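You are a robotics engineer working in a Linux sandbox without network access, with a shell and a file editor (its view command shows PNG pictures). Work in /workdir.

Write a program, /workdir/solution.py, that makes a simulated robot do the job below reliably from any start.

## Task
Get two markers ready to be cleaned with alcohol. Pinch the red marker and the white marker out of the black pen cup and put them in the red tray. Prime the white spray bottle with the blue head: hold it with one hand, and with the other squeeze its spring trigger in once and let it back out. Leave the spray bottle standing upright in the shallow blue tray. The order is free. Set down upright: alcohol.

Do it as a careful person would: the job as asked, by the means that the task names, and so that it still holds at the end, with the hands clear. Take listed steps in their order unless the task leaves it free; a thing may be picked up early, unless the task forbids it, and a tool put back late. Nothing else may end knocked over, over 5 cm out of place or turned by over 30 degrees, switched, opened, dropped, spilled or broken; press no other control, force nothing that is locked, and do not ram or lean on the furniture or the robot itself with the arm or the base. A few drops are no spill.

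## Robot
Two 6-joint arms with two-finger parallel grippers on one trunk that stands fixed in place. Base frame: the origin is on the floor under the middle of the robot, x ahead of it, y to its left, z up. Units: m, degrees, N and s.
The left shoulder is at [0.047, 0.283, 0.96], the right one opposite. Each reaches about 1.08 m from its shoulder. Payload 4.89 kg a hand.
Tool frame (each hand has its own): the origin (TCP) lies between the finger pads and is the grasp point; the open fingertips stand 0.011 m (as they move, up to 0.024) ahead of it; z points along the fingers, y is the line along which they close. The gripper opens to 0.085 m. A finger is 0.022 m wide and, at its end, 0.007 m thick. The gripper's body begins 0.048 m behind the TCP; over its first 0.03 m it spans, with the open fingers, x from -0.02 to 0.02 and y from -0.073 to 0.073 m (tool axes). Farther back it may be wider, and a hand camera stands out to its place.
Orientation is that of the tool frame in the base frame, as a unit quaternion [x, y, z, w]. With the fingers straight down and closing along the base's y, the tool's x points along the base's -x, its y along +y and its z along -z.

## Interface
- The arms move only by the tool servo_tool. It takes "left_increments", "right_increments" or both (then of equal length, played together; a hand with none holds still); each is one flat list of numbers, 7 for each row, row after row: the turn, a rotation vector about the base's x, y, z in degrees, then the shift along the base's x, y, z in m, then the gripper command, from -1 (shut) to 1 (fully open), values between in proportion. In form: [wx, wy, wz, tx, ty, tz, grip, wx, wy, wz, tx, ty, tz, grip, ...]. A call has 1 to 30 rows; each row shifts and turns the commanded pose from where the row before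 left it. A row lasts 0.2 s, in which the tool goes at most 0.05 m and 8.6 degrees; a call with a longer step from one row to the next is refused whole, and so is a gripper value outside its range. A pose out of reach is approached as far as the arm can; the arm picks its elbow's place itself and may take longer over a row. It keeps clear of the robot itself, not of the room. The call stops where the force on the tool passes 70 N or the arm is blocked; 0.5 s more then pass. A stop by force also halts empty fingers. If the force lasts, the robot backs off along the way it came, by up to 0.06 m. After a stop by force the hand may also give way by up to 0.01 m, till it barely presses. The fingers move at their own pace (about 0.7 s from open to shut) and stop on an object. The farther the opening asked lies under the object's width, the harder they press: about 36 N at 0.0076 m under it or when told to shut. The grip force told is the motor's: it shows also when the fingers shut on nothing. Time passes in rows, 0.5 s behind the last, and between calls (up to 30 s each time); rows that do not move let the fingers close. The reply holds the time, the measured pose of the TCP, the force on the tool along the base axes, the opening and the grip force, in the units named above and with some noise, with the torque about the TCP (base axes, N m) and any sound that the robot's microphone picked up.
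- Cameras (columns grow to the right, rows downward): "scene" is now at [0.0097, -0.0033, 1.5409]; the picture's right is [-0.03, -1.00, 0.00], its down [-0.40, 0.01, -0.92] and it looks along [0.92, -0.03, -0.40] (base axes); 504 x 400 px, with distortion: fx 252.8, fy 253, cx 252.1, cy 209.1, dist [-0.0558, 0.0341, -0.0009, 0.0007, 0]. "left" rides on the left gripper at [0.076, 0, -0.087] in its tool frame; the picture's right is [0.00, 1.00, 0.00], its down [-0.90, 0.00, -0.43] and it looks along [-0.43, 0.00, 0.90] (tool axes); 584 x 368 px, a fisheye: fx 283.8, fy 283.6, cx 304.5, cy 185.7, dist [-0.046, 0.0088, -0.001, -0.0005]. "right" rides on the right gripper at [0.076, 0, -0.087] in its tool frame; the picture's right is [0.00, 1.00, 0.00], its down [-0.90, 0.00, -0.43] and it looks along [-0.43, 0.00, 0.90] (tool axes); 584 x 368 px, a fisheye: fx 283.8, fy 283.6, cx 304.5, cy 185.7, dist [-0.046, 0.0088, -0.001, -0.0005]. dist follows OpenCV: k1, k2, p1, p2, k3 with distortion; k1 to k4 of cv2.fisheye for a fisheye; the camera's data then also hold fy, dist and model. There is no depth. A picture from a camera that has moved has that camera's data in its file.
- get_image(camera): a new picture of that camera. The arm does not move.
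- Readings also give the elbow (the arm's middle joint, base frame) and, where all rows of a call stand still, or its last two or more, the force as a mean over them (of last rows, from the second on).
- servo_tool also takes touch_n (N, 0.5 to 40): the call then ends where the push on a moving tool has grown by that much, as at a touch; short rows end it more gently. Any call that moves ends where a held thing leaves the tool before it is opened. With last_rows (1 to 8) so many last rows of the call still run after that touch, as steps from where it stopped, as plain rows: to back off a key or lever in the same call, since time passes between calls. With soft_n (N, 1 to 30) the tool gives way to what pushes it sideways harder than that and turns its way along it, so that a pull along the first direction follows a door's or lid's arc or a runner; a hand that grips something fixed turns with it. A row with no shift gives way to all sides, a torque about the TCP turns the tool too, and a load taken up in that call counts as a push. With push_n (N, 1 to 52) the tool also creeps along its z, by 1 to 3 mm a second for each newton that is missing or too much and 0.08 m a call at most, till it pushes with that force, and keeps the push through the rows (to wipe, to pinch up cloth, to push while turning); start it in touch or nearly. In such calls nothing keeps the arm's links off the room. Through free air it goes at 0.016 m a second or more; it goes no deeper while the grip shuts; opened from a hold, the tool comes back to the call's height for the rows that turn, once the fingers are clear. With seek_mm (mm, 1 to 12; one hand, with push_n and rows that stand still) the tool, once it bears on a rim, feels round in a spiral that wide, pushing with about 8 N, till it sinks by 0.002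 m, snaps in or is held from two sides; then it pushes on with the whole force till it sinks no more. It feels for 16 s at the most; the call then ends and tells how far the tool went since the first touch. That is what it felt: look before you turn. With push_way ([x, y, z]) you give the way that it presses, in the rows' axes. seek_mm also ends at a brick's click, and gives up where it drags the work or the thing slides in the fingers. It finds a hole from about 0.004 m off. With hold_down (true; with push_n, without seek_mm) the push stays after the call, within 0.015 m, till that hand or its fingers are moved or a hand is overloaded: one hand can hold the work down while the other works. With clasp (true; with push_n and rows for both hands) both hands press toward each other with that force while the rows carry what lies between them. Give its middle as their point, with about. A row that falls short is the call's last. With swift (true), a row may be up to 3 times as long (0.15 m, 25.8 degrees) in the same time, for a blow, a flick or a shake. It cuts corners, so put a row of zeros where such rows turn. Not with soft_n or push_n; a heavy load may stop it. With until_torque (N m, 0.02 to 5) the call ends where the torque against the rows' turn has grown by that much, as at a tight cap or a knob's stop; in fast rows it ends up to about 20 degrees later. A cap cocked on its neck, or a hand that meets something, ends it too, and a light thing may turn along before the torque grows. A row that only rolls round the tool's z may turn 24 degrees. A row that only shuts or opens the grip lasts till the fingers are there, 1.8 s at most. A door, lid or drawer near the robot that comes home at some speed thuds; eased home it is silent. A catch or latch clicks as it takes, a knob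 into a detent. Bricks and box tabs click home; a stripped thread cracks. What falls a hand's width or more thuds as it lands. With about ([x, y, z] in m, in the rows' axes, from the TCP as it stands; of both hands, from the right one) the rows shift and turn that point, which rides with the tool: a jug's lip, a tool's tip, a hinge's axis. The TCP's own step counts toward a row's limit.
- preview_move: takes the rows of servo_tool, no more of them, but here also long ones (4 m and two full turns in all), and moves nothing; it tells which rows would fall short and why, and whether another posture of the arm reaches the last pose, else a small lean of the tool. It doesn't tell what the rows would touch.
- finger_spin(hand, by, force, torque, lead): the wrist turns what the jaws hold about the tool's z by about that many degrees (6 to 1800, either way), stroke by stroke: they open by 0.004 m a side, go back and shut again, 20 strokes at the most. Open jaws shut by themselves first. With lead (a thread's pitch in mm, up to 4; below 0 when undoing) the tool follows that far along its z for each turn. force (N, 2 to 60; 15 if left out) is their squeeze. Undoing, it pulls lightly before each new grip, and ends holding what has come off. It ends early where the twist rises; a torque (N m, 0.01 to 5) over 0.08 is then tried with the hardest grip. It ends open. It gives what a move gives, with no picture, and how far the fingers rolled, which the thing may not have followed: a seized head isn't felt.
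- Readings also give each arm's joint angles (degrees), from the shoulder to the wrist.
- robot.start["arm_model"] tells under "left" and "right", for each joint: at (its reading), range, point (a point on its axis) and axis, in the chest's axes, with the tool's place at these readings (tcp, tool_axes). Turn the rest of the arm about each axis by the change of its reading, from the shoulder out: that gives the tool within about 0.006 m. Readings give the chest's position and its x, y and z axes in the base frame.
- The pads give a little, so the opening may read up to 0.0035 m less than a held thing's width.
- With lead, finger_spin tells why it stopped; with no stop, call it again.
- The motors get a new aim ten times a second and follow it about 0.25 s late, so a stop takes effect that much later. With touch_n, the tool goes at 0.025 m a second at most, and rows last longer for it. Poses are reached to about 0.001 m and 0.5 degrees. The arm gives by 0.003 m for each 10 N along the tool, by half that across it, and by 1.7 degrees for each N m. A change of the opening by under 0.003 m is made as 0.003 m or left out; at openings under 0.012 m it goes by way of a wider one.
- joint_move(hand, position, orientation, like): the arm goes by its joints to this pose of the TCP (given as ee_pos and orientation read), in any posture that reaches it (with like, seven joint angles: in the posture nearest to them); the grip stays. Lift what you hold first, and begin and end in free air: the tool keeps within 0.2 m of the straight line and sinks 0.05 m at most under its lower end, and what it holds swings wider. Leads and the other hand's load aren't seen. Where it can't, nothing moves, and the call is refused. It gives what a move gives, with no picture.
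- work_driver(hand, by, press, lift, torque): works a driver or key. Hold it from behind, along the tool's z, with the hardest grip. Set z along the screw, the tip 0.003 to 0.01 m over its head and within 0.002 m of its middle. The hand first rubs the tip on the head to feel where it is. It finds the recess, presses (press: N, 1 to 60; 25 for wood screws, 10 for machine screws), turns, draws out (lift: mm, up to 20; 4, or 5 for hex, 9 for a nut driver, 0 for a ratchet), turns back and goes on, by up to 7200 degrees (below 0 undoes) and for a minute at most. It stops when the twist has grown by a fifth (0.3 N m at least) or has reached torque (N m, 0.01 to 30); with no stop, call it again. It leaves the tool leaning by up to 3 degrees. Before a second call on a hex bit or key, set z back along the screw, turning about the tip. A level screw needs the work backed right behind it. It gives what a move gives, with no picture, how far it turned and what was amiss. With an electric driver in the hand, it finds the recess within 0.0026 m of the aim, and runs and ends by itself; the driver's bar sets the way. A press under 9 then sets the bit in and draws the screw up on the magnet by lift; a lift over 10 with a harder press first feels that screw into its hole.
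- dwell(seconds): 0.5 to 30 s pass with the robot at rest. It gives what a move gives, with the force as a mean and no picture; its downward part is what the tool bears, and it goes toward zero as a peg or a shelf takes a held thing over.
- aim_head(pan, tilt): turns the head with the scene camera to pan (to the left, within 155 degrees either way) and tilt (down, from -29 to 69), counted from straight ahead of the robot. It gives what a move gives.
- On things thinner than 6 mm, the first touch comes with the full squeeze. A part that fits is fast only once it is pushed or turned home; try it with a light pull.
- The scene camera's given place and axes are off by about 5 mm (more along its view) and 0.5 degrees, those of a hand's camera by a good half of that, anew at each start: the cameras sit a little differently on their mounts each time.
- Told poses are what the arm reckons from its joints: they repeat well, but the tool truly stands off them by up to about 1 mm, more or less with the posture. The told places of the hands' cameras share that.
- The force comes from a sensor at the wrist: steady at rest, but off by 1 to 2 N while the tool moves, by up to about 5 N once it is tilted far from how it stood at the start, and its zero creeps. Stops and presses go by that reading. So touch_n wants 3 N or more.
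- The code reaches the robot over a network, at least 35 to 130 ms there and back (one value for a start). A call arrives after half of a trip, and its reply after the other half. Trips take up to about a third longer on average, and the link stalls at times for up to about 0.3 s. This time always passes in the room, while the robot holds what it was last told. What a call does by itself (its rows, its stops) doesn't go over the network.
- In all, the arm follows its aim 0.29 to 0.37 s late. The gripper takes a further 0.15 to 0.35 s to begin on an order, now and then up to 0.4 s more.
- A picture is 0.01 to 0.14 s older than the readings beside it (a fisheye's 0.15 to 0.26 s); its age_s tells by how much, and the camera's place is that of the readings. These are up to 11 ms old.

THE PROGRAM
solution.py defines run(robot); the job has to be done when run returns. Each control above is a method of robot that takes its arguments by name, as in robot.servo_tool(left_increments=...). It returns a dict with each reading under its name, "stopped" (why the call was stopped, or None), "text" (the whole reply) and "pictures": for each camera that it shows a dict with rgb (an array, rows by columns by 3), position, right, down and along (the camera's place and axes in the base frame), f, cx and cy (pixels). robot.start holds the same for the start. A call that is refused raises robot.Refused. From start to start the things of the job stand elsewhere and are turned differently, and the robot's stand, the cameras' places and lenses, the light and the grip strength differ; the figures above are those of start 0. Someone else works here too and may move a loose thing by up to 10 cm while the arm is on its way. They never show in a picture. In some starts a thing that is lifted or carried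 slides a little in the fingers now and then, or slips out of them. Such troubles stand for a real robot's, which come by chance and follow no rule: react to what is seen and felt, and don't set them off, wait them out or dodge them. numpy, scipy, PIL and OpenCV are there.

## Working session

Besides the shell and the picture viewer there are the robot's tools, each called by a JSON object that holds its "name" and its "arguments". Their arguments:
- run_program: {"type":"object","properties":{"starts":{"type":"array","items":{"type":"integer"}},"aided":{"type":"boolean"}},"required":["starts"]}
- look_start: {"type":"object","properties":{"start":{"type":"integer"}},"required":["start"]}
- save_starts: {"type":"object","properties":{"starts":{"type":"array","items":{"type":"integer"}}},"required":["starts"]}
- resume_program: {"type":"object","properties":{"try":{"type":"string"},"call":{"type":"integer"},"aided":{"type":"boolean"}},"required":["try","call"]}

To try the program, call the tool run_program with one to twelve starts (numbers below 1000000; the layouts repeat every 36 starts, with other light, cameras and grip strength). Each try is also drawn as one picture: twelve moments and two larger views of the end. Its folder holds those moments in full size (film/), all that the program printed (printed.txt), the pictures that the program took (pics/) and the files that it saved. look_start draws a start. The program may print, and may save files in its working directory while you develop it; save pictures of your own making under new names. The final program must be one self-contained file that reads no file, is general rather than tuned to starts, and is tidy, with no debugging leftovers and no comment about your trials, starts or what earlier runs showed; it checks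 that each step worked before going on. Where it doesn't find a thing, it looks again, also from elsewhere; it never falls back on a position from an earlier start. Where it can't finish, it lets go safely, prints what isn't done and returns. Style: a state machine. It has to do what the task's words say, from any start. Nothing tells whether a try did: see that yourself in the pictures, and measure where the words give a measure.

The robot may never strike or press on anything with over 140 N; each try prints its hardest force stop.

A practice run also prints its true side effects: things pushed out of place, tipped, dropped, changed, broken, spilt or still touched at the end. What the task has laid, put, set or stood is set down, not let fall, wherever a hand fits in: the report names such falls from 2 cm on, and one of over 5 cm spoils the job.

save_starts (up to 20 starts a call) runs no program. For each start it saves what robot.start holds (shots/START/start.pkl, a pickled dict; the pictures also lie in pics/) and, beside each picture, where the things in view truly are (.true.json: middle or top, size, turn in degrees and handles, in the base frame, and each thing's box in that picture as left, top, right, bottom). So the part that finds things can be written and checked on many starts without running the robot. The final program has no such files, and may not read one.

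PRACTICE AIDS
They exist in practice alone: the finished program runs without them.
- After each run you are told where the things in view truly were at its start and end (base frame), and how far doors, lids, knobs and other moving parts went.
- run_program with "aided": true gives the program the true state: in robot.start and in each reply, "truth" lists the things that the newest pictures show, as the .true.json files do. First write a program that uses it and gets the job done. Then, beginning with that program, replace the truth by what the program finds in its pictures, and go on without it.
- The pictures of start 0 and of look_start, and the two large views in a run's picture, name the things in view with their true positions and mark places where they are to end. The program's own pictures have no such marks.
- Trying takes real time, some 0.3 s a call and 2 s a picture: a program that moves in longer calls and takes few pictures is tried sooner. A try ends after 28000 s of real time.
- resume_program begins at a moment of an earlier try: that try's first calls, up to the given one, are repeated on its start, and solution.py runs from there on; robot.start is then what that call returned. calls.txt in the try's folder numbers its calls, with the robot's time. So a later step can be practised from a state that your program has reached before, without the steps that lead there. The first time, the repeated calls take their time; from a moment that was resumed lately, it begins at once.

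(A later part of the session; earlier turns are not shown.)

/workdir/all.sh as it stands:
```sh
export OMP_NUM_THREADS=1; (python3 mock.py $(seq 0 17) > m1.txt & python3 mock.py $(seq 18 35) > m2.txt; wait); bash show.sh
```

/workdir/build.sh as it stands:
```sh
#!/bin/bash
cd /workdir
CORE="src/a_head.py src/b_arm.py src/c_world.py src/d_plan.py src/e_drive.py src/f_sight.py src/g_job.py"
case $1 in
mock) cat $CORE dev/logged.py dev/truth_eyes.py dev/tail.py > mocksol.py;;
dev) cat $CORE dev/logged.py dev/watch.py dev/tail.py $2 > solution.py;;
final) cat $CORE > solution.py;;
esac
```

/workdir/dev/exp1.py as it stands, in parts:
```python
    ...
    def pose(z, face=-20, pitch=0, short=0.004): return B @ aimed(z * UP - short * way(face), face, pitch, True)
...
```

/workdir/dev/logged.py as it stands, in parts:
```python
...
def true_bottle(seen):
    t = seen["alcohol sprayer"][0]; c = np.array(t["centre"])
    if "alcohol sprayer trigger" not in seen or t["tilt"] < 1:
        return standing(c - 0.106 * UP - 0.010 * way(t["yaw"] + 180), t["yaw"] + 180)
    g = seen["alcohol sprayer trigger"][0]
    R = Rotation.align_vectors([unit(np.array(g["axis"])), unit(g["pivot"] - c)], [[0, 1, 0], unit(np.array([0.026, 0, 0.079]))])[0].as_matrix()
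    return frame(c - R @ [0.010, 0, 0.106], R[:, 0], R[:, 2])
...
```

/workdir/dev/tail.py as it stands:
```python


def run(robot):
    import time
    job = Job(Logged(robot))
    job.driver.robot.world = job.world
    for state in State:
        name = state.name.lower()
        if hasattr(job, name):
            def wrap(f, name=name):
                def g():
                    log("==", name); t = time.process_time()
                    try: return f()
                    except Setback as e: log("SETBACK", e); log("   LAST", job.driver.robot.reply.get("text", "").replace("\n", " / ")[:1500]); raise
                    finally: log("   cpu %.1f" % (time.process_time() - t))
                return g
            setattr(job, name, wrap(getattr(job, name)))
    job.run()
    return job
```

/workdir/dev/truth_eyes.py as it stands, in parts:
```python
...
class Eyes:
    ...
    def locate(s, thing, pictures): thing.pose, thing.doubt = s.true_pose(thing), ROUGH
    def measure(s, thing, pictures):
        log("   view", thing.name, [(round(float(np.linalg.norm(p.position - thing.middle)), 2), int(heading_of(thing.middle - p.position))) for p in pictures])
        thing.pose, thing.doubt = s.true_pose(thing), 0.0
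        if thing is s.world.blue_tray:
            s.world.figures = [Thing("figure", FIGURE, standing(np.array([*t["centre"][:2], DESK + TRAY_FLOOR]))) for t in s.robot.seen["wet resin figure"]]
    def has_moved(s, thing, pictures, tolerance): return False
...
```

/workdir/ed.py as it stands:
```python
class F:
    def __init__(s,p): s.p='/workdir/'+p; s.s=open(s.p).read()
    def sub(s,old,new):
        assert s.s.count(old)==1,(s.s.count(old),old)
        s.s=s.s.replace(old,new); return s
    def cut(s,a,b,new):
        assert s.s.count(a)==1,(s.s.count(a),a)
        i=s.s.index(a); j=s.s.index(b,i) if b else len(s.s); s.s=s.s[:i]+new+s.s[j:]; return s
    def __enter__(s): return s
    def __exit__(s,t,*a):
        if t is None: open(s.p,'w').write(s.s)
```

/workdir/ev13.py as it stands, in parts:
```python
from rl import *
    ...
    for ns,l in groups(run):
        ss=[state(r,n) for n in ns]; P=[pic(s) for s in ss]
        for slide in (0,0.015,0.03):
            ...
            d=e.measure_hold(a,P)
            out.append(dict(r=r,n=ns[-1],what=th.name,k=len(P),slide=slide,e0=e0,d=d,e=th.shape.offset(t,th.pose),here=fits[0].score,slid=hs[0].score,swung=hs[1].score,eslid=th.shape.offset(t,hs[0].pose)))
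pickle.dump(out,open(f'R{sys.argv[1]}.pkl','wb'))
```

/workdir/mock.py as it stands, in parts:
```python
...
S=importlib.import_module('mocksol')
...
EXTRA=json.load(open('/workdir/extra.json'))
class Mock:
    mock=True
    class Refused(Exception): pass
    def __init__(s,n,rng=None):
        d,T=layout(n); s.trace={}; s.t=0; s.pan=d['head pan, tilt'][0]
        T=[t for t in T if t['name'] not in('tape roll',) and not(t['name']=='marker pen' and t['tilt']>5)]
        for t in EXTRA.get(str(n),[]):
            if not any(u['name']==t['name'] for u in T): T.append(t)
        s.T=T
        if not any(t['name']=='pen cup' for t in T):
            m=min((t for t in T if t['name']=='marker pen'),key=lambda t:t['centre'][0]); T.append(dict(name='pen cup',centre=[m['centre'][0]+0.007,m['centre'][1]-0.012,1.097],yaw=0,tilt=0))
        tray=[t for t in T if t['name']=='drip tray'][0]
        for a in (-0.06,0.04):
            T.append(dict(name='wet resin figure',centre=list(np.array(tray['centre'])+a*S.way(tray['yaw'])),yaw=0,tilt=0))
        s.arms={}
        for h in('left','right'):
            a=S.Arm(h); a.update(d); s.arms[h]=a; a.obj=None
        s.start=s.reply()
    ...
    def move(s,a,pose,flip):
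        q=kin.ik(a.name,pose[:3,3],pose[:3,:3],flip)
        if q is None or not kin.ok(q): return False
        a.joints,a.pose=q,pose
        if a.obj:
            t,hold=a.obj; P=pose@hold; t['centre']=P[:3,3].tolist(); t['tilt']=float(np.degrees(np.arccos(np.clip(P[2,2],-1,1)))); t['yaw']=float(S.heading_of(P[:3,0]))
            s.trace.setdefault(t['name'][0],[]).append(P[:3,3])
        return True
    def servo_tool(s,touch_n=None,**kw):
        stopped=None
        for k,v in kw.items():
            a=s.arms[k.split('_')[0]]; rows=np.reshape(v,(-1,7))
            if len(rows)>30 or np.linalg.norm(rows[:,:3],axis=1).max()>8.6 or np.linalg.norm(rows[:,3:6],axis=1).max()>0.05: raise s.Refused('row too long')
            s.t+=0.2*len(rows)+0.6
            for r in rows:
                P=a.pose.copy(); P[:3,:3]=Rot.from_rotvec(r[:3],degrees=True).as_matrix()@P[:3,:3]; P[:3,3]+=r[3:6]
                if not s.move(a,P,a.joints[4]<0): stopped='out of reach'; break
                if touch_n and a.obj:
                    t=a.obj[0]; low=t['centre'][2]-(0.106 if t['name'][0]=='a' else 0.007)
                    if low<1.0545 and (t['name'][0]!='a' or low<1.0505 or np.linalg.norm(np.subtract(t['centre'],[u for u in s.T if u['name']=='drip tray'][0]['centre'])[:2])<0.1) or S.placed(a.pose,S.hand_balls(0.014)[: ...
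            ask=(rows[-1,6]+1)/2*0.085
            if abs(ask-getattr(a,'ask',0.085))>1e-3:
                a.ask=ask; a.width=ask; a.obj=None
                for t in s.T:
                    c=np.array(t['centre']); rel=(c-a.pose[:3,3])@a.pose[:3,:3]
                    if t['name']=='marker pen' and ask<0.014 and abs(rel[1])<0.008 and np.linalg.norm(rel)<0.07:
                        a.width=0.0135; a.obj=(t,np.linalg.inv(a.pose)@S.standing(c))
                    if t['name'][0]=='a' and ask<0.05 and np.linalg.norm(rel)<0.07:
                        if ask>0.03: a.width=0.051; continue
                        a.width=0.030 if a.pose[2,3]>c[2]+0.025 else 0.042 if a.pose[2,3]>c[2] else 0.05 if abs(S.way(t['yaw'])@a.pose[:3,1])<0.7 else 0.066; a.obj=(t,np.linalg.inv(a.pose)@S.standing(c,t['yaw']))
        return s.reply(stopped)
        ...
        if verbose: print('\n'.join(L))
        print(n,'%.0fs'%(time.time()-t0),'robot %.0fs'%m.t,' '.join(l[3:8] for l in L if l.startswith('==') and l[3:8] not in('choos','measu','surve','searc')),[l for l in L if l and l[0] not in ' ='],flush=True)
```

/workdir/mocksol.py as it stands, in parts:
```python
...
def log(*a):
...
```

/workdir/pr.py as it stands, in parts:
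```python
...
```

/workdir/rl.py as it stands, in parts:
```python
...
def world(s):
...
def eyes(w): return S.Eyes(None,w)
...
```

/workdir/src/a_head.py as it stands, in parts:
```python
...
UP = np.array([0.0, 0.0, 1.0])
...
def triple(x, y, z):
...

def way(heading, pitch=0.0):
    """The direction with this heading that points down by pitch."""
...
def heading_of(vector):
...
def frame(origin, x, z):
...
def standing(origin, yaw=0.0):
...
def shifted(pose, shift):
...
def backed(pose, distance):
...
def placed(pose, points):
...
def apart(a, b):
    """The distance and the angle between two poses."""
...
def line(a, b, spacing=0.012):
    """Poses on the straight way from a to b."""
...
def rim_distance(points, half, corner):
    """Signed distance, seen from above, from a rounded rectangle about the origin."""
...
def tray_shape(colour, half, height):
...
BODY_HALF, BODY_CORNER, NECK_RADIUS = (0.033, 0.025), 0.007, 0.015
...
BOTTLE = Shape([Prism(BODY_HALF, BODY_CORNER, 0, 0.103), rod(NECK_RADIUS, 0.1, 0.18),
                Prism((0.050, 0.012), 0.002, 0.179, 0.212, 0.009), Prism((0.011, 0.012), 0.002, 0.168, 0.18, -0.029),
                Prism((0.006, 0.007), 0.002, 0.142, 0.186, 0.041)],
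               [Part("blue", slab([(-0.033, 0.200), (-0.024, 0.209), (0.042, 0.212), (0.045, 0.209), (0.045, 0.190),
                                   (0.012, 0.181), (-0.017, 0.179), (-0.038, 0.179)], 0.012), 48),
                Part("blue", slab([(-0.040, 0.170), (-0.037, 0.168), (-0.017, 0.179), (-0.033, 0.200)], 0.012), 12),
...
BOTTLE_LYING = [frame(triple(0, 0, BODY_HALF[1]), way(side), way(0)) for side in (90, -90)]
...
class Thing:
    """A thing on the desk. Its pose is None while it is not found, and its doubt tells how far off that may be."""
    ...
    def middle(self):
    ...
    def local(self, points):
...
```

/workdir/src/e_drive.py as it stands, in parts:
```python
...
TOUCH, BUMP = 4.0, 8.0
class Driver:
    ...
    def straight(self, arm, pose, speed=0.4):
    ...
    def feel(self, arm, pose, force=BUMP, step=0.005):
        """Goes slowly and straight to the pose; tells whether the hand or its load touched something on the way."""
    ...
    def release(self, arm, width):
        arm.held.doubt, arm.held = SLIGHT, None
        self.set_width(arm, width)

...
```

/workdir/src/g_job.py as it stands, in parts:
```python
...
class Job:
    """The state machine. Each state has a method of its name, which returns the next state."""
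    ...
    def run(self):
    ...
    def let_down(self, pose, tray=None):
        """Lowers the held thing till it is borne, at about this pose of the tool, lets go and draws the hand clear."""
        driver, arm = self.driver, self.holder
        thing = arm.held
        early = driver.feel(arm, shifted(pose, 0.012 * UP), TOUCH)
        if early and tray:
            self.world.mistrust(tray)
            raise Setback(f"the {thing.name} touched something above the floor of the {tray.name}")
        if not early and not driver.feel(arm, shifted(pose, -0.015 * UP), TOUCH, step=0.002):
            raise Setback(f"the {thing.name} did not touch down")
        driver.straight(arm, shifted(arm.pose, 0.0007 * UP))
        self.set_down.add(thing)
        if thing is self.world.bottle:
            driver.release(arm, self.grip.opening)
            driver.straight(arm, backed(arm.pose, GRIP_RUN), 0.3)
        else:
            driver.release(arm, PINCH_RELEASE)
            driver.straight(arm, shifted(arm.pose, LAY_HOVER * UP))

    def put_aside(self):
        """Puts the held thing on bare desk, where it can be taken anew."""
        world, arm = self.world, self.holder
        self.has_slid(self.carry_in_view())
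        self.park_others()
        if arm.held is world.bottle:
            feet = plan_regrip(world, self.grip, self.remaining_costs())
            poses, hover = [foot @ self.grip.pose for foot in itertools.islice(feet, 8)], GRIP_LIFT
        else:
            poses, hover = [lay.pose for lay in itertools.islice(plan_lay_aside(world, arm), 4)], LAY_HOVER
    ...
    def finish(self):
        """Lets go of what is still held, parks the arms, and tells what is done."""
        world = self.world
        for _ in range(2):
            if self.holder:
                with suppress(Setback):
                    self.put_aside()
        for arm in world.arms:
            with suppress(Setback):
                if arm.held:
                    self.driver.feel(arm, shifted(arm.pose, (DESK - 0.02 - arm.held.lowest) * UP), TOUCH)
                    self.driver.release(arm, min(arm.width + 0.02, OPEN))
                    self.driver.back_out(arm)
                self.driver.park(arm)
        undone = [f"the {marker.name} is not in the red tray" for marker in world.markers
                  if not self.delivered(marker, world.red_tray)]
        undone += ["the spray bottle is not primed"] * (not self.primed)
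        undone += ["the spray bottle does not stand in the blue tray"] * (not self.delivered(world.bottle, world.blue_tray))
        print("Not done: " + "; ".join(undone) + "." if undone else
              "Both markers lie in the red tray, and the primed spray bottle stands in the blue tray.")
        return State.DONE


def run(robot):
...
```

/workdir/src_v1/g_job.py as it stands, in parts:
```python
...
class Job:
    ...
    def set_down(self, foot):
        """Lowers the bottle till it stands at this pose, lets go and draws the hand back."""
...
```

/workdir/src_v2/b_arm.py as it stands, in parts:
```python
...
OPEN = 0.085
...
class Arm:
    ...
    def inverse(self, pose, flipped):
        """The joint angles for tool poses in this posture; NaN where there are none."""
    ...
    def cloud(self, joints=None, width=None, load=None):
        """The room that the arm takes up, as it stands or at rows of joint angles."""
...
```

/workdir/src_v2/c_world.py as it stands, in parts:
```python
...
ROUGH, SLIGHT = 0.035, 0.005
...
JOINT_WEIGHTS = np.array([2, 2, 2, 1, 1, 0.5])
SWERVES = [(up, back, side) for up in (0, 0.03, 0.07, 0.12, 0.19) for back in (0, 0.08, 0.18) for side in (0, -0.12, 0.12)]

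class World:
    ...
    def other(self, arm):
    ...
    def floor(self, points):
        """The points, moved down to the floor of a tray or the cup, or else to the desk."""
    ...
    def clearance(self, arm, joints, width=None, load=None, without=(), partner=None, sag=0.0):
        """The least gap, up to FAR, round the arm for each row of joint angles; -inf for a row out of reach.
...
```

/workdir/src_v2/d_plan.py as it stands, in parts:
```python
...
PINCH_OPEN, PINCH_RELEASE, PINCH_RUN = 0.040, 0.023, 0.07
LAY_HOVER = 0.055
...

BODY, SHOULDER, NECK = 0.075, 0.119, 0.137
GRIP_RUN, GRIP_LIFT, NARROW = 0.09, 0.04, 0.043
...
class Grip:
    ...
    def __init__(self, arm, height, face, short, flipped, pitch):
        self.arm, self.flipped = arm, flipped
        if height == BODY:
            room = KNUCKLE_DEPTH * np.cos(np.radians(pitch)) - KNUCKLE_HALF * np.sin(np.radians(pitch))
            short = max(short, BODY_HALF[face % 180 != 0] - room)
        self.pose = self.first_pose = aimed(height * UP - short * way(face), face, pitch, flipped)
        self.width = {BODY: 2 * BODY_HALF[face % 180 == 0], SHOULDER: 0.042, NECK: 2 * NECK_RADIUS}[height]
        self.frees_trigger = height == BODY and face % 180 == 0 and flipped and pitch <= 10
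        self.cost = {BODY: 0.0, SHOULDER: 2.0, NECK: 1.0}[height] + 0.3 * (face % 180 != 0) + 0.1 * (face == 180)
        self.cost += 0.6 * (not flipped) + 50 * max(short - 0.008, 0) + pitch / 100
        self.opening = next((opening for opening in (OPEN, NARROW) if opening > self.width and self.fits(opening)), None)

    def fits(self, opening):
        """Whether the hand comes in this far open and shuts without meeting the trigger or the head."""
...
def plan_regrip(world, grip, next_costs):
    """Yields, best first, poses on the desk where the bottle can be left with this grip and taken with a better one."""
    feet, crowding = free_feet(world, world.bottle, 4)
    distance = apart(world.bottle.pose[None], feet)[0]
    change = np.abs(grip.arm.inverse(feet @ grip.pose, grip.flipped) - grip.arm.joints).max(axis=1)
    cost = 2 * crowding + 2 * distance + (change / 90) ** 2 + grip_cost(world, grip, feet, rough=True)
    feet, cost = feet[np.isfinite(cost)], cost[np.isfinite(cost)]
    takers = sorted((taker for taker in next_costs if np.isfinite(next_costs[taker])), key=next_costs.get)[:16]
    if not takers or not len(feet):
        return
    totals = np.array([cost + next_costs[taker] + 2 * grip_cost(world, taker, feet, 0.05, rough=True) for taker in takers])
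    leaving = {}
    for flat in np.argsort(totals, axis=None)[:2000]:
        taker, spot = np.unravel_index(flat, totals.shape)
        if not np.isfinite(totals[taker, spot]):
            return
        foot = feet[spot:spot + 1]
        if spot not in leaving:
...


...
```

```bash
cd /workdir && cat > t.py <<'E'
from ed import F
with F('dev/logged.py') as f:
    f.sub("""    if "alcohol sprayer trigger" not in""","""    if "pose" in t: return t["pose"]
    if "alcohol sprayer trigger" not in""")
with F('mock.py') as f:
    f.sub("""        s.arms={}
""","""        b=s.b=[t for t in T if t['name']=='alcohol sprayer'][0]; b['pose']=S.true_bottle({'alcohol sprayer':[dict(b,tilt=0)]})
        if LIE:
            rng=np.random.default_rng(n+LIE*100); others=[t for t in T if t['name'] in('red tray','drip tray','pen cup')]
            shapes={'red tray':S.tray_shape('red',S.RED_HALF,.035),'drip tray':S.tray_shape('red',S.BLUE_HALF,.025),'pen cup':S.CUP}
            th=[S.Thing('',shapes[t['name']],S.standing(np.array([*t['centre'][:2],1.05]),t['yaw'])) for t in others]
            cup=np.array([t for t in others if t['name']=='pen cup'][0]['centre']); turn=-45 if cup[1]<-0.2 else 0
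            while True:
                c=np.array((b if rng.random()<.5 else tray)['centre']); s.rest=rng.integers(4)
                P=S.standing(np.array([*(c[:2]+rng.uniform(-.18,.18,2)),1.05]),rng.uniform(0,360))@S.BOTTLE_LYING[s.rest]
                pts=S.placed(P,S.BOTTLE.corners)
                if all(S.rim_distance(t.local(pts),*t.shape.prisms[0][:2]).min()>0.005 for t in th) and ((pts-cup)@S.way(turn)).min()>-0.28: break
            b['pose']=P; b['centre']=S.placed(P,np.array([[.01,0,.106]]))[0].tolist()
        s.arms={}
""")
    f.sub("class Mock:","import os; LIE=int(os.environ.get('LIE',0))\nclass Mock:")
    f.sub("""t,hold=a.obj; P=pose@hold; t['centre']=P[:3,3].tolist();""","""t,hold=a.obj; P=pose@hold; t['centre']=P[:3,3].tolist()
            if 'pose' in t: t['pose']=P; t['centre']=S.placed(P,np.array([[.01,0,.106]]))[0].tolist()
            pass;""")
    f.sub("""a.width=0.030 if a.pose[2,3]>c[2]+0.025 else 0.042 if a.pose[2,3]>c[2] else 0.05 if abs(S.way(t['yaw'])@a.pose[:3,1])<0.7 else 0.066; a.obj=(t,np.linalg.inv(a.pose)@S.standing(c,t['yaw']))""",
    """g=np.linalg.inv(t['pose'])@a.pose; a.width=0.030 if g[2,3]>.131 else 0.042 if g[2,3]>.106 else 0.05 if abs(g[0,1])<0.7 else 0.066; a.obj=(t,np.linalg.inv(g))""")
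    f.sub("""print(n,'%.0fs'%(time.time()-t0),""","""print(n,getattr(m,'rest',''),'%.0fs'%(time.time()-t0),""")
with F('dev/truth_eyes.py') as f:
    f.sub("""    def measure(s, thing, pictures):
""","""    def measure(s, thing, pictures):
        import os
        if os.environ.get("LIE") and thing in s.world.markers:
            thing.pose = s.world.red_tray.pose @ frame(triple(0, 0.02 * (thing.name[0] == "w") - 0.01, 0.011), UP, way(0)); thing.doubt = 0.0; s.job.set_down.add(thing); return
""")
with F('dev/tail.py') as f:
    f.sub("    job.driver.robot.world = job.world\n","    job.driver.robot.world = job.world; job.eyes.job = job\n")
E
python3 t.py; ./build.sh mock; cat show.sh; export OMP_NUM_THREADS=1; (LIE=1 python3 mock.py $(seq 0 2 22) > m1.txt & LIE=1 python3 mock.py $(seq 1 2 23) > m2.txt; wait); cat m1.txt m2.txt | sed 's/Both markers.*blue tray\./OK/; s/SETBACK[^,]*, //g' | cut -c1-330
```

```text
cat m1.txt m2.txt | sed "s/'Both markers lie[^']*'/OK/; s/pinch lay_m pinch lay_m/M/; s/'//g; s/take_ prime/TP/" | cut -c1-230
0 0 14s robot 308s take_ put_a take_ prime stand finis ['OK', 'a:h0.11,e-0.09']
2 2 24s robot 404s take_ recov take_ recov take_ recov take_ recov take_ recov take_ recov take_ recov take_ recov take_ recov take_ recov take_ recov take_ recov take_ recov take_ recov take_ finis [''TAKE_BOTTLE: there is no way to grip the bottle', ''TAKE_BOTTLE: there is no way to grip the bottle', ''TAKE_BOTTLE: there is no
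4 1 14s robot 288s take_ put_a take_ prime stand finis ['OK', 'a:h0.07,e-0.14']
6 3 25s robot 368s take_ put_a take_ prime stand put_a take_ stand finis ['OK', 'a:h0.07,e-0.18']
8 2 15s robot 304s take_ put_a take_ prime stand finis ['OK', 'a:h0.14,e-0.14']
10 1 15s robot 287s take_ put_a take_ prime stand finis ['OK', 'a:h0.14,e-0.12']
12 3 19s robot 351s take_ prime stand put_a take_ stand finis ['OK', 'a:h0.67,e-0.03']
14 0 24s robot 407s take_ recov take_ recov take_ recov take_ recov take_ recov take_ recov take_ recov take_ recov take_ recov take_ recov take_ recov take_ recov take_ recov take_ recov take_ finis [''TAKE_BOTTLE: there is no way to grip the bottle', ''TAKE_BOTTLE: there is no way to grip the bottle', ''TAKE_BOTTLE: there is n
16 2 27s robot 354s take_ recov take_ recov take_ recov take_ recov take_ recov take_ recov take_ recov take_ recov take_ recov take_ recov take_ recov take_ recov take_ recov take_ recov take_ finis [''TAKE_BOTTLE: there is no way to grip the bottle', ''TAKE_BOTTLE: there is no way to grip the bottle', ''TAKE_BOTTLE: there is n
18 3 26s robot 377s take_ put_a take_ prime stand put_a take_ stand finis ['OK', 'a:h0.07,e-0.17']
20 3 24s robot 473s take_ recov take_ recov take_ recov take_ recov take_ recov take_ recov take_ recov take_ recov take_ recov take_ recov take_ recov take_ recov take_ recov take_ recov take_ finis [''TAKE_BOTTLE: there is no way to grip the bottle', ''TAKE_BOTTLE: there is no way to grip the bottle', ''TAKE_BOTTLE: there is n
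22 0 26s robot 450s take_ recov take_ recov take_ recov take_ recov take_ recov take_ recov take_ recov take_ recov take_ recov take_ recov take_ recov take_ recov take_ recov take_ recov take_ finis [''TAKE_BOTTLE: there is no way to grip the bottle', ''TAKE_BOTTLE: there is no way to grip the bottle', ''TAKE_BOTTLE: there is n
1 1 23s robot 447s take_ recov take_ recov take_ recov take_ recov take_ recov take_ recov take_ recov take_ recov take_ recov take_ recov take_ recov take_ recov take_ recov take_ recov take_ finis [''TAKE_BOTTLE: there is no way to grip the bottle', ''TAKE_BOTTLE: there is no way to grip the bottle', ''TAKE_BOTTLE: there is no
3 0 22s robot 359s take_ put_a take_ prime stand put_a take_ stand finis ['OK', 'a:h0.14,e-0.24']
5 3 21s robot 458s take_ recov take_ recov take_ recov take_ recov take_ recov take_ recov take_ recov take_ recov take_ recov take_ recov take_ recov take_ recov take_ recov take_ recov take_ finis [''TAKE_BOTTLE: there is no way to grip the bottle', ''TAKE_BOTTLE: there is no way to grip the bottle', ''TAKE_BOTTLE: there is no
7 1 25s robot 384s take_ recov take_ recov take_ recov take_ recov take_ recov take_ recov take_ recov take_ recov take_ recov take_ recov take_ recov take_ recov take_ recov take_ recov take_ finis [''TAKE_BOTTLE: there is no way to grip the bottle', ''TAKE_BOTTLE: there is no way to grip the bottle', ''TAKE_BOTTLE: there is no
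9 3 22s robot 391s take_ put_a take_ prime stand put_a take_ stand finis ['OK', 'a:h0.07,e-0.27']
11 2 26s robot 381s take_ recov take_ recov take_ recov take_ recov take_ recov take_ recov take_ recov take_ recov take_ recov take_ recov take_ recov take_ recov take_ recov take_ recov take_ finis [''TAKE_BOTTLE: there is no way to grip the bottle', ''TAKE_BOTTLE: there is no way to grip the bottle', ''TAKE_BOTTLE: there is n
13 1 25s robot 443s take_ recov take_ recov take_ recov take_ recov take_ recov take_ recov take_ recov take_ recov take_ recov take_ recov take_ recov take_ recov take_ recov take_ recov take_ finis [''TAKE_BOTTLE: there is no way to grip the bottle', ''TAKE_BOTTLE: there is no way to grip the bottle', ''TAKE_BOTTLE: there is n
15 0 25s robot 413s take_ recov take_ recov take_ recov take_ recov take_ recov take_ recov take_ recov take_ recov take_ recov take_ recov take_ recov take_ recov take_ recov take_ recov take_ finis [''TAKE_BOTTLE: there is no way to grip the bottle', ''TAKE_BOTTLE: there is no way to grip the bottle', ''TAKE_BOTTLE: there is n
17 0 25s robot 424s take_ recov take_ recov take_ recov take_ recov take_ recov take_ recov take_ recov take_ recov take_ recov take_ recov take_ recov take_ recov take_ recov take_ recov take_ finis [''TAKE_BOTTLE: there is no way to grip the bottle', ''TAKE_BOTTLE: there is no way to grip the bottle', ''TAKE_BOTTLE: there is n
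19 2 25s robot 354s take_ recov take_ recov take_ recov take_ recov take_ recov take_ recov take_ recov take_ recov take_ recov take_ recov take_ recov take_ recov take_ recov take_ recov take_ finis [''TAKE_BOTTLE: there is no way to grip the bottle', ''TAKE_BOTTLE: there is no way to grip the bottle', ''TAKE_BOTTLE: there is n
21 0 14s robot 278s take_ put_a take_ prime stand finis ['OK', 'a:h0.14,e-0.11']
23 0 24s robot 434s take_ recov take_ recov take_ recov take_ recov take_ recov take_ recov take_ recov take_ recov take_ recov take_ recov take_ recov take_ recov take_ recov take_ recov take_ finis [''TAKE_BOTTLE: there is no way to grip the bottle', ''TAKE_BOTTLE: there is no way to grip the bottle', ''TAKE_BOTTLE: there is n
```

```bash
cd /workdir && cat > t4.py <<'E'
import os,sys; os.environ['LIE']='1'
import mock, numpy as np, io, contextlib
S=mock.S
class Stop(Exception): pass
def tb(self): raise Stop(self)
S.Job.take_bottle=tb
for n in (2,14,16,20,22,1,5,7):
    try:
        with contextlib.redirect_stdout(io.StringIO()): m=mock.Mock(n); S.run(m)
    except Stop as e: job=e.args[0]
    w=job.world; b=w.bottle; print(n,m.rest,b.middle.round(2),'heading',round(float(S.heading_of(b.pose[:3,2]))))
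    for g in job.grips:
        P=b.pose@g.pose
        if P[2,2]<-0.6 and g.pose[2,3]<0.1:
            J=[g.arm.inverse(x,g.flipped) for x in (P,S.backed(P,.09),S.shifted(P,.04*S.UP))]
            if not np.isnan(J[0][0]): print('   ',g.arm.name,g.flipped,round(float(np.degrees(np.arcsin(-g.pose[2,2])))),J[0].round(),[round(float(w.clearance(g.arm,j,g.opening,without=[b])[0]),3) for j in J])
E
python3 t4.py 2>&1 | head -60
```

```text
2 2 [ 0.98 -0.14  1.1 ] heading -113
14 0 [0.91 0.25 1.08] heading 29
16 2 [0.74 0.25 1.1 ] heading -177
20 3 [ 1.11 -0.16  1.1 ] heading -135
22 0 [ 1.01 -0.57  1.08] heading -34
1 1 [ 0.93 -0.31  1.08] heading -10
5 3 [ 1.05 -0.    1.1 ] heading -140
7 1 [0.92 0.2  1.08] heading 60
```

```bash
cd /workdir && cat > t.py <<'E'
from ed import F
with F('dev/tail.py') as f:
    f.sub("""                    try: return f()
""","""                    try:
                        r = f()
                        if name == "take_bottle": g = job.grip; log(f"grip{g.arm.name[0]}{g.pose[2, 3] * 1000:.0f}/{heading_of(g.pose[:3, 2]):.0f}" + "N" * (g.opening < OPEN))
                        return r
""")
E
python3 t.py; cp src/d_plan.py /tmp/d.py; sed -i 's/for opening in (OPEN, NARROW) if/for opening in (OPEN,) if/' src/d_plan.py; ./build.sh mock; cp /tmp/d.py src/d_plan.py; bash all.sh | sed 's/\(recov take_ \)\{3,\}/... /; s/grip//g; s/ m:h[^ ]*//; s/robot //' | cut -c1-150
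```

```text
0  16s 413s M TP stand finis [r75/180, OK, a:h0.14,e-0.15]
1  17s 432s M TP stand finis [r75/180, OK, a:h0.14,e-0.17]
2  19s 480s M take_ put_a TP stand finis [r75/90, r75/180, OK, a:h0.07,e-0.20]
3  25s 460s M TP stand put_a take_ stand finis [r75/0, r137/-45, OK, a:h0.14,e-0.30]
4  20s 475s M take_ put_a TP stand finis [l137/-165, r75/180, OK, a:h0.07,e-0.23]
5  26s 520s M take_ put_a TP stand put_a take_ stand finis [r137/-165, r75/180, r75/90, OK, a:h0.07,e-0.30]
6  28s 554s M take_ put_a TP stand put_a take_ stand finis [r75/-90, r75/180, r75/90, OK, a:h0.11,e-0.21]
7  20s 456s M take_ put_a TP stand finis [l75/90, r75/180, OK, a:h0.07,e-0.19]
8  17s 407s M TP stand finis [r75/180, OK, a:h0.14,e-0.14]
9  23s 518s M TP stand put_a take_ stand finis [r75/0, r137/-60, OK, a:h0.14,e-0.14]
10  20s 475s M take_ put_a TP stand finis [r137/15, r75/0, OK, a:h0.14,e-0.12]
11  21s 504s M take_ put_a TP stand finis [l137/-60, l75/0, OK, a:h0.16,e-0.12]
12  46s 782s M take_ put_a TP stand put_a take_ stand recov put_a take_ stand recov put_a take_ stand recov put_a take_ stand finis [r75/180, r75/180,
13  21s 490s M take_ put_a TP stand finis [l137/180, r75/180, OK, a:h0.14,e-0.12]
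14  16s 376s M TP stand finis [r75/180, OK, a:h0.14,e-0.17]
15  25s 470s M TP stand put_a take_ stand finis [r75/180, r75/-90, OK, a:h0.14,e-0.27]
16  24s 495s M TP stand put_a take_ stand finis [l75/180, r75/-90, OK, a:h0.10,e-0.14]
17  16s 382s M TP stand finis [r75/180, OK, a:h0.14,e-0.35]
18  26s 475s M TP stand put_a take_ stand finis [r75/0, r137/-45, OK, a:h0.07,e-0.17]
19  19s 476s M take_ put_a TP stand finis [r75/0, r75/0, OK, a:h0.14,e-0.21]
20  20s 486s M take_ put_a TP stand finis [r75/0, r75/0, OK, a:h0.14,e-0.27]
21  20s 483s M take_ put_a TP stand finis [r75/-90, r75/0, OK, a:h0.14,e-0.27]
22  17s 402s M TP stand finis [r75/180, OK, a:h0.14,e-0.30]
23  20s 505s M take_ put_a TP stand finis [r75/90, r75/0, OK, a:h0.14,e-0.24]
24  17s 389s M TP stand finis [r75/0, OK, a:h0.14,e-0.16]
25  19s 484s M take_ put_a TP stand finis [r75/-90, r75/0, OK, a:h0.14,e-0.31]
26  18s 479s M take_ put_a TP stand finis [r75/-90, r75/180, OK, a:h0.07,e-0.22]
27  20s 490s M take_ put_a TP stand finis [r75/-90, l75/180, OK, a:h0.10,e-0.09]
28  19s 490s M take_ put_a TP stand finis [r75/-90, r75/0, OK, a:h0.11,e-0.23]
29  23s 500s M TP stand put_a take_ stand finis [l75/0, r75/90, OK, a:h0.07,e-0.27]
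30  19s 503s M take_ put_a TP stand finis [r75/90, r75/180, OK, a:h0.14,e-0.15]
31  16s 404s M TP stand finis [r75/0, OK, a:h0.14,e-0.28]
32  16s 420s M TP stand finis [r75/0, OK, a:h0.14,e-0.20]
33  19s 509s M take_ put_a TP stand finis [r75/90, r75/180, OK, a:h0.14,e-0.18]
34  23s 471s M TP stand put_a take_ stand finis [r75/180, r75/90, OK, a:h0.14,e-0.26]
35  21s 525s M take_ put_a TP stand finis [r75/-90, l75/180, OK, a:h0.14,e-0.14]
```

```bash
cd /workdir && cat > t.py <<'E'
from ed import F
with F('src/d_plan.py') as f:
    f.sub("""        self.opening = next((opening for opening in (OPEN, NARROW) if opening > self.width and self.fits(opening)), None)
""","""        self.opening = next((opening for opening in (OPEN, NARROW) if opening > self.width and self.fits(opening)), None)
        self.cost += 2.5 * (self.opening == NARROW)
""")
with F('src/g_job.py') as f:
    f.sub("""        if thing is self.world.bottle:
            driver.release(arm, self.grip.opening)
            driver.straight(arm, backed(arm.pose, GRIP_RUN), 0.3)
        else:
            driver.release(arm, PINCH_RELEASE)
            driver.straight(arm, shifted(arm.pose, LAY_HOVER * UP))
""","""        if thing is self.world.bottle:
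            self.leave_bottle(arm)
        else:
            driver.release(arm, PINCH_RELEASE)
            driver.straight(arm, shifted(arm.pose, LAY_HOVER * UP))

    def leave_bottle(self, arm):
        \"\"\"Opens the hand and draws it back. Where the bottle has slid, the fingers first come out from under its head.\"\"\"
        driver = self.driver
        excess = arm.pose[2, 3] - self.world.floor(arm.held.place)[2] - max(self.grip.first_pose[2, 3], BELOW_TRIGGER)
        if excess > 0.004 and arm.width < 2 * NECK_RADIUS + 0.006:
            driver.release(arm, NARROW)
            driver.feel(arm, shifted(arm.pose, -excess * UP), TOUCH)
        driver.release(arm, self.grip.opening)
        driver.straight(arm, backed(arm.pose, GRIP_RUN), 0.3)
""")
with F('src/e_drive.py') as f:
    f.sub("""        arm.held.doubt, arm.held = SLIGHT, None
""","""        if arm.held:
            arm.held.doubt, arm.held = SLIGHT, None
""")
with F('src/d_plan.py') as f:
    f.sub("BODY, SHOULDER, NECK = 0.075, 0.119, 0.137","BODY, SHOULDER, BELOW_TRIGGER, NECK = 0.075, 0.119, 0.130, 0.137")
E
python3 t.py; ./build.sh mock; cat > t4.py <<'E'
import os,sys
import mock, numpy as np, io, contextlib
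S=mock.S; np.set_printoptions(precision=3,suppress=True,linewidth=200)
f0=S.Job.first_route
def fr(self,poses):
    poses=list(poses)
    try: return f0(self,poses)
    except S.Setback:
        a=self.holder; w=self.world; g=a.inverse(poses[0],a.flipped)
        J=a.inverse(S.line(a.pose,poses[0],.03),a.flipped)
        print('FAIL',a.name,a.joints,g,a.pose[:3,3],poses[0][:3,3],w.clearance(a,[a.joints,g],load=a.load,sag=S.SAG,partner=w.other(a).cloud()),file=sys.stderr)
        print(np.column_stack([J.round(),w.clearance(a,J,load=a.load,sag=S.SAG)]),file=sys.stderr); raise SystemExit
S.Job.first_route=fr
with contextlib.redirect_stdout(io.StringIO()): m=mock.Mock(12); S.run(m)
E
python3 t4.py
```

```text
FAIL right [-19.3   0.7 102.7  95.4  28.3 -99.1] [-33.826   9.917 101.236 155.917 138.607  37.104] [ 0.618 -0.248  1.166] [ 0.551 -0.806  1.194] [0.021 0.006]
[[-19.      1.    103.     95.     28.    -99.      0.021]
 [-21.     -1.    106.    101.     28.    -94.      0.027]
 [-23.     -3.    109.    106.     28.    -89.      0.034]
 [-24.     -5.    111.    112.     28.    -84.      0.031]
 [-26.     -6.    114.    117.     28.    -79.      0.025]
 [-27.     -8.    116.    122.     29.    -74.      0.021]
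 [-29.     -9.    118.    127.     30.    -69.      0.019]
 [-30.    -10.    120.    132.     31.    -64.      0.01 ]
 [-31.    -11.    122.    137.     32.    -60.      0.003]
 [-33.    -12.    123.    141.     33.    -55.     -0.008]
 [-34.    -13.    124.    146.     35.    -51.     -0.012]
 [-35.    -14.    126.    149.     36.    -47.     -0.008]
 [-36.    -14.    127.    153.     38.    -43.     -0.01 ]
 [-36.    -15.    128.    156.     40.    -39.     -0.013]
 [-37.    -15.    128.    159.     43.    -35.     -0.006]
 [-38.    -16.    129.    162.     45.    -32.     -0.001]
 [-38.    -16.    129.    164.     48.    -29.      0.003]
 [-38.    -16.    130.    166.     51.    -26.      0.01 ]
 [-38.    -16.    130.    168.     54.    -23.      0.019]
 [-38.    -16.    130.    170.     57.    -20.      0.025]
 [-38.    -16.    130.    171.     61.    -17.      0.026]
 [-38.    -16.    130.    173.     64.    -15.      0.027]
 [-38.    -16.    130.    174.     68.    -13.      0.029]
 [-37.    -15.    130.    175.     72.    -10.      0.031]
 [-37.    -14.    129.    176.     75.     -8.      0.034]
 [-36.    -14.    129.    176.     79.     -6.      0.038]
 [-36.    -13.    128.    177.     83.     -4.      0.042]
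 [-35.    -12.    127.    177.     87.     -1.      0.047]
 [-35.    -11.    126.    177.     91.      1.      0.042]
 [-34.    -10.    125.    177.     95.      3.      0.029]
 [-34.     -8.    124.    177.     99.      5.      0.017]
 [-33.     -7.    123.    177.    103.      7.      0.006]
 [-33.     -6.    121.    176.    107.      9.      0.001]
 [-33.     -4.    120.    175.    111.     12.      0.002]
 [-33.     -3.    118.    174.    114.     14.      0.003]
 [-32.     -1.    116.    173.    118.     16.     -0.008]
 [-32.      0.    115.    172.    121.     19.     -0.02 ]
 [-32.      2.    113.    170.    124.     21.     -0.022]
 [-33.      4.    111.    168.    127.     24.     -0.016]
 [-33.      5.    108.    165.    130.     27.     -0.025]
 [-33.      7.    106.    163.    133.     30.     -0.02 ]
 [-33.      8.    104.    159.    136.     33.     -0.007]
 [-34.     10.    101.    156.    139.     37.      0.006]]
```

```bash
cd /workdir && cat > t.py <<'E'
from ed import F
with F('src/d_plan.py') as f:
    f.sub("""    distance = apart(world.bottle.pose[None], feet)[0]
    change =""","""    distance = sum(apart(thing.pose[None], feet)[0] for thing in (world.bottle, world.blue_tray) if thing.pose is not None)
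    change =""")
with F('src/c_world.py') as f:
    f.sub("SWERVES = [(up, back, side) for up in (0, 0.03, 0.07, 0.12, 0.19) for back in (0, 0.08, 0.18) for side in (0, -0.12, 0.12)]",
          "SWERVES = list(itertools.product((0, 0.03, 0.07, 0.12, 0.19), (0, 0.08, 0.18, -0.1), (0, -0.12, 0.12)))  # up, back, left")
E
python3 t.py; ./build.sh mock; bash all.sh | sed 's/\(recov take_ \)\{3,\}/... /; s/grip//g; s/ m:h[^ ]*//; s/robot //; s/take_ put_a/ta/g; s/ stand finis//; s/ *[0-9]*s [0-9]*s M//' | cut -c1-170
```

```text
0 TP [r75/180, OK, a:h0.14,e-0.15]
1 TP [r75/180, OK, a:h0.07,e-0.17]
2 ta TP [r75/90, r75/180, OK, a:h0.07,e-0.20]
3 TP stand put_a take_ [r75/0, r137/-45, OK, a:h0.14,e-0.30]
4 ta TP [l137/-165, r75/180, OK, a:h0.07,e-0.23]
5 ta TP stand put_a take_ [r137/-165, r75/180, r75/90, OK, a:h0.07,e-0.30]
6 ta TP stand put_a take_ [r75/-90, r75/180, r75/-90, OK, a:h0.07,e-0.21]
7 ta TP [l75/90, r75/180, OK, a:h0.07,e-0.26]
8 TP [r75/180, OK, a:h0.10,e-0.14]
9 TP stand put_a take_ [r75/0, r75/90, OK, a:h0.14,e-0.14]
10 ta TP [r137/15, r75/0, OK, a:h0.16,e-0.12]
11 ta TP [l137/-60, l75/0, OK, a:h0.16,e-0.12]
12 ta TP stand put_a take_ [r75/180, r75/180, r75/-90, OK, a:h0.14,e-0.14]
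13 ta TP [l137/180, r75/180, OK, a:h0.10,e-0.12]
14 TP [r75/180, OK, a:h0.14,e-0.17]
15 TP stand put_a take_ [r75/180, r75/-90, OK, a:h0.14,e-0.27]
16 TP stand put_a take_ [l75/180, r75/-90, OK, a:h0.14,e-0.15]
17 TP [r75/180, OK, a:h0.14,e-0.35]
18 TP stand put_a take_ [r75/0, r137/-45, OK, a:h0.07,e-0.17]
19 ta TP [r75/0, r75/0, OK, a:h0.14,e-0.21]
20 ta TP [r75/0, r75/0, OK, a:h0.14,e-0.27]
21 ta TP [r75/-90, r75/0, OK, a:h0.07,e-0.27]
22 TP [r75/180, OK, a:h0.10,e-0.30]
23 ta TP [r75/90, r75/0, OK, a:h0.14,e-0.24]
24 TP [r75/0, OK, a:h0.14,e-0.16]
25 ta TP [r75/-90, r75/0, OK, a:h0.14,e-0.31]
26 ta TP [r75/-90, r75/180, OK, a:h0.07,e-0.22]
27 ta TP [r75/-90, l75/180, OK, a:h0.10,e-0.09]
28 ta TP [r75/-90, r75/0, OK, a:h0.14,e-0.23]
29 TP stand put_a take_ [l75/0, r75/90, OK, a:h0.07,e-0.28]
30 ta TP [r75/90, r75/180, OK, a:h0.14,e-0.15]
31 TP [r75/0, OK, a:h0.14,e-0.28]
32 TP [r75/0, OK, a:h0.07,e-0.20]
33 ta TP [r75/90, r75/180, OK, a:h0.07,e-0.18]
34 TP stand put_a take_ [r75/180, r75/90, OK, a:h0.14,e-0.26]
35 ta TP [r75/-90, l75/180, OK, a:h0.14,e-0.14]
```

```bash
cd /workdir && sed -i 's/ss=\[state(r,n) for n in ns\]; P=\[pic(s) for s in ss\]/ss=[state(r,n) for n in ns]; P=[pic(s) for s in ss]\n        if len(P)<3: continue\n        P=[P[0],P[2]] if os.environ["SET"]=="2" else P[:1]/; s/k=len(P)/k=3/' ev13.py; export OMP_NUM_THREADS=1; for s in 2 1; do (SET=$s python3 ev13.py 0 & SET=$s python3 ev13.py 1; wait); python3 pr.py; done
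```

```text
spray bottle 3 0 gain [0, 0, 0, 0, 0, 0, 0, 0, 0, 0, 0, 0, 0, 0, 0, 0, 0, 1, 1, 1, 1, 1, 2] swing+ [0, 0, 2]
     err [1, 1, 1, 1, 2, 2, 2, 3, 3, 4, 4, 4, 4, 5, 6, 6, 6, 7, 7, 8, 8, 8, 9]
spray bottle 3 0.015 gain [11, 13, 14, 14, 16, 17, 17, 20, 22, 24, 24, 26, 27, 27, 28, 28, 30, 30, 31, 34, 34, 34, 35] swing+ [1, 1, 4]
     err [1, 1, 2, 2, 2, 2, 3, 3, 3, 3, 4, 5, 5, 6, 6, 6, 7, 8, 8, 8, 8, 8, 9]
spray bottle 3 0.03 gain [21, 24, 25, 25, 30, 32, 32, 33, 37, 38, 40, 41, 42, 43, 43, 43, 44, 47, 49, 49, 50, 50, 50] swing+ [1, 1, 1]
     err [1, 1, 2, 2, 2, 3, 3, 3, 3, 4, 5, 5, 6, 6, 6, 7, 7, 8, 8, 8, 8, 8, 9]
white marker 3 0 gain [0, 0, 0, 0, 0, 0, 0, 0, 0, 0, 0, 1] swing+ [1, 4, 5]
     err [0, 0, 0, 0, 1, 1, 1, 1, 1, 2, 3, 30]
white marker 3 0.015 gain [4, 9, 10, 12, 12, 13, 14, 15, 15, 15, 16, 17] swing+ [1, 3, 3]
     err [0, 0, 1, 2, 2, 2, 2, 2, 2, 3, 6, 14]
white marker 3 0.03 gain [9, 11, 15, 18, 18, 19, 21, 22, 22, 22, 22, 24] swing+ [0, 4, 6]
     err [0, 0, 1, 1, 2, 2, 2, 2, 2, 3, 3, 30]
red marker 3 0 gain [0, 0, 0, 0, 0, 0, 0, 0, 1, 1, 2] swing+ [0, 0, 1]
     err [1, 1, 1, 1, 1, 2, 2, 3, 3, 4, 5]
red marker 3 0.015 gain [7, 8, 8, 9, 10, 12, 12, 14, 14, 15, 16] swing+ [0, 1, 1]
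     err [2, 2, 2, 2, 4, 4, 4, 4, 5, 5, 6]
red marker 3 0.03 gain [10, 14, 14, 16, 17, 19, 20, 21, 22, 25, 26] swing+ [0, 0, 1]
     err [2, 2, 2, 3, 3, 4, 4, 4, 5, 5, 5]
[('012_start55', 167, 'spray bottle', 99, 9), ('012_start47', 118, 'spray bottle', 15, 8)]
spray bottle 3 0 gain [-1, -1, -1, 0, 0, 0, 0, 0, 0, 0, 0, 0, 0, 0, 0, 0, 0, 0, 0, 0, 0, 1, 2] swing+ [1, 1, 2]
     err [1, 1, 1, 1, 2, 2, 2, 3, 3, 4, 4, 4, 4, 5, 6, 6, 6, 7, 7, 8, 8, 8, 9]
spray bottle 3 0.015 gain [0, 9, 10, 11, 18, 25, 28, 31, 31, 37, 38, 38, 38, 39, 39, 40, 41, 41, 43, 44, 45, 47, 49] swing+ [0, 1, 2]
     err [2, 2, 2, 2, 3, 3, 3, 4, 4, 5, 5, 6, 6, 6, 7, 7, 8, 8, 8, 8, 8, 9, 14]
spray bottle 3 0.03 gain [0, 27, 28, 45, 46, 48, 48, 52, 53, 53, 55, 56, 57, 57, 57, 58, 59, 59, 59, 61, 61, 63, 63] swing+ [1, 1, 2]
     err [2, 2, 2, 2, 3, 3, 3, 4, 4, 5, 5, 6, 6, 6, 7, 7, 8, 8, 8, 8, 8, 9, 29]
white marker 3 0 gain [0, 0, 0, 0, 0, 0, 0, 1, 1, 1, 7, 10] swing+ [2, 2, 3]
     err [0, 0, 0, 0, 1, 1, 1, 1, 2, 3, 3, 24]
white marker 3 0.015 gain [3, 6, 10, 11, 13, 13, 15, 16, 17, 18, 19, 21] swing+ [1, 3, 6]
     err [0, 0, 2, 2, 2, 2, 2, 2, 10, 15, 32, 35]
white marker 3 0.03 gain [5, 6, 11, 17, 22, 23, 24, 24, 25, 26, 27, 32] swing+ [1, 2, 6]
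     err [0, 0, 0, 1, 1, 2, 2, 2, 3, 9, 21, 24]
red marker 3 0 gain [0, 0, 0, 0, 0, 0, 1, 1, 2, 2, 2] swing+ [0, 1, 1]
     err [1, 1, 1, 1, 1, 2, 2, 3, 3, 4, 5]
red marker 3 0.015 gain [5, 6, 8, 11, 11, 12, 13, 14, 14, 16, 17] swing+ [1, 1, 4]
     err [1, 2, 2, 3, 3, 3, 3, 4, 4, 5, 5]
red marker 3 0.03 gain [7, 13, 20, 22, 23, 24, 25, 26, 28, 28, 28] swing+ [1, 1, 1]
     err [1, 1, 3, 3, 3, 3, 3, 4, 4, 5, 5]
[('012_start55', 167, 'spray bottle', 99, 17), ('012_start47', 118, 'spray bottle', 15, 9)]
```

```bash
cd /workdir && grep -n -B14 -A3 "slipped out" runs/012_start20/log.txt | grep -v LAST | cut -c1-200 | head -24;  grep -n -B8 "slipped out" runs/011_start2/log.txt | grep -v LAST | cut -c1-200 | head -12
```

```text
144-  [77] get_image left
145-  * moved? red marker False 0.80/0.49 d5
146-  [78] servo_tool t=222.7 [('l', 15)] L[0.7604, 0.0793, 1.1769] 0.04/0.1 R[0.3374, -0.355, 1.4578] 0.0852/0.2 
147-  [79] servo_tool t=225.6 [('l', 7)] L[0.7604, 0.0793, 1.1769] 0.014/37.7 R[0.3375, -0.355, 1.4578] 0.0852/0.0 
148-        marker pe [0.774, 0.079, 1.129] y0.0 t0 
149-  [80] servo_tool t=229.2 [('l', 14)] L[0.7605, 0.0791, 1.3126] 0.014/38.1 R[0.3375, -0.355, 1.4578] 0.0852/0.0 
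150-        marker pe [0.774, 0.079, 1.265] y0.0 t0  | HOLD [0, 0, 0] F[-0.6, -0.4, -5.2]
151-   cpu 0.5
152-== lay_marker
153-  [81] servo_tool t=234.4 [('r', 18)] L[0.7605, 0.0791, 1.3126] 0.014/38.2 R[0.3794, 0.0405, 1.3902] 0.0852/0.0 
154-        HOLD [0, 0, 0] F[-0.8, -0.3, -5.1]
155-  [82] servo_tool t=237.2 [('l', 12)] L[0.7403, 0.222, 1.3821] 0.0/30.7 R[0.3792, 0.0405, 1.3902] 0.0852/0.1 stopped in row 12 (left hand): the held thing left the tool
156-        marker pe [0.473, 0.222, 1.06] y-106.0 t98  | HOLD [315, 177, 0] F[-0.9, -1.1, -5.5]
157-        TEXT ['heard: thud, thud'] ['stopped', 'text', 't', 'chest position', 'chest axes', 'head pan, tilt', 'heard', 'truth', 'pictures']
158:SETBACK the red marker slipped out of the left hand
160-   cpu 0.8
161-== recover
189-== lay_marker
190-  [94] servo_tool t=284.3 [('r', 21)] L[0.8154, 0.1901, 1.313] 0.0136/40.0 R[0.6207, -0.0184, 1.3904] 0.0851/0.0 
191-        marker pe [0.821, 0.179, 1.265] y0.0 t0  | HOLD [-1, 1, 0] F[0.3, -0.6, -2.3]
192-  [95] servo_tool t=287.4 [('l', 12)] L[0.7039, 0.0992, 1.3837] 0.0136/39.6 R[0.6206, -0.0186, 1.3903] 0.0851/0.1 
193-        marker pe [0.71, 0.088, 1.336] y0.0 t0  | HOLD [0, 0, 0] F[0.4, -0.9, -1.5]
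194-  [96] servo_tool t=289.6 [('l', 16)] L[0.7049, 0.1707, 1.3096] 0.0/32.5 R[0.6206, -0.0187, 1.3903] 0.0851/0.1 stopped in row 9 (left hand): the held thing left the tool
195-        marker pe [0.659, 0.294, 1.077] y12.0 t74  | HOLD [-206, 97, 29] F[0.1, -0.9, -1.0]
196-        TEXT ['heard: thud, thud'] ['stopped', 'text', 't', 'chest position', 'chest axes', 'head pan, tilt', 'heard', 'truth', 'pictures']
197:SETBACK the red marker slipped out of the left hand
```

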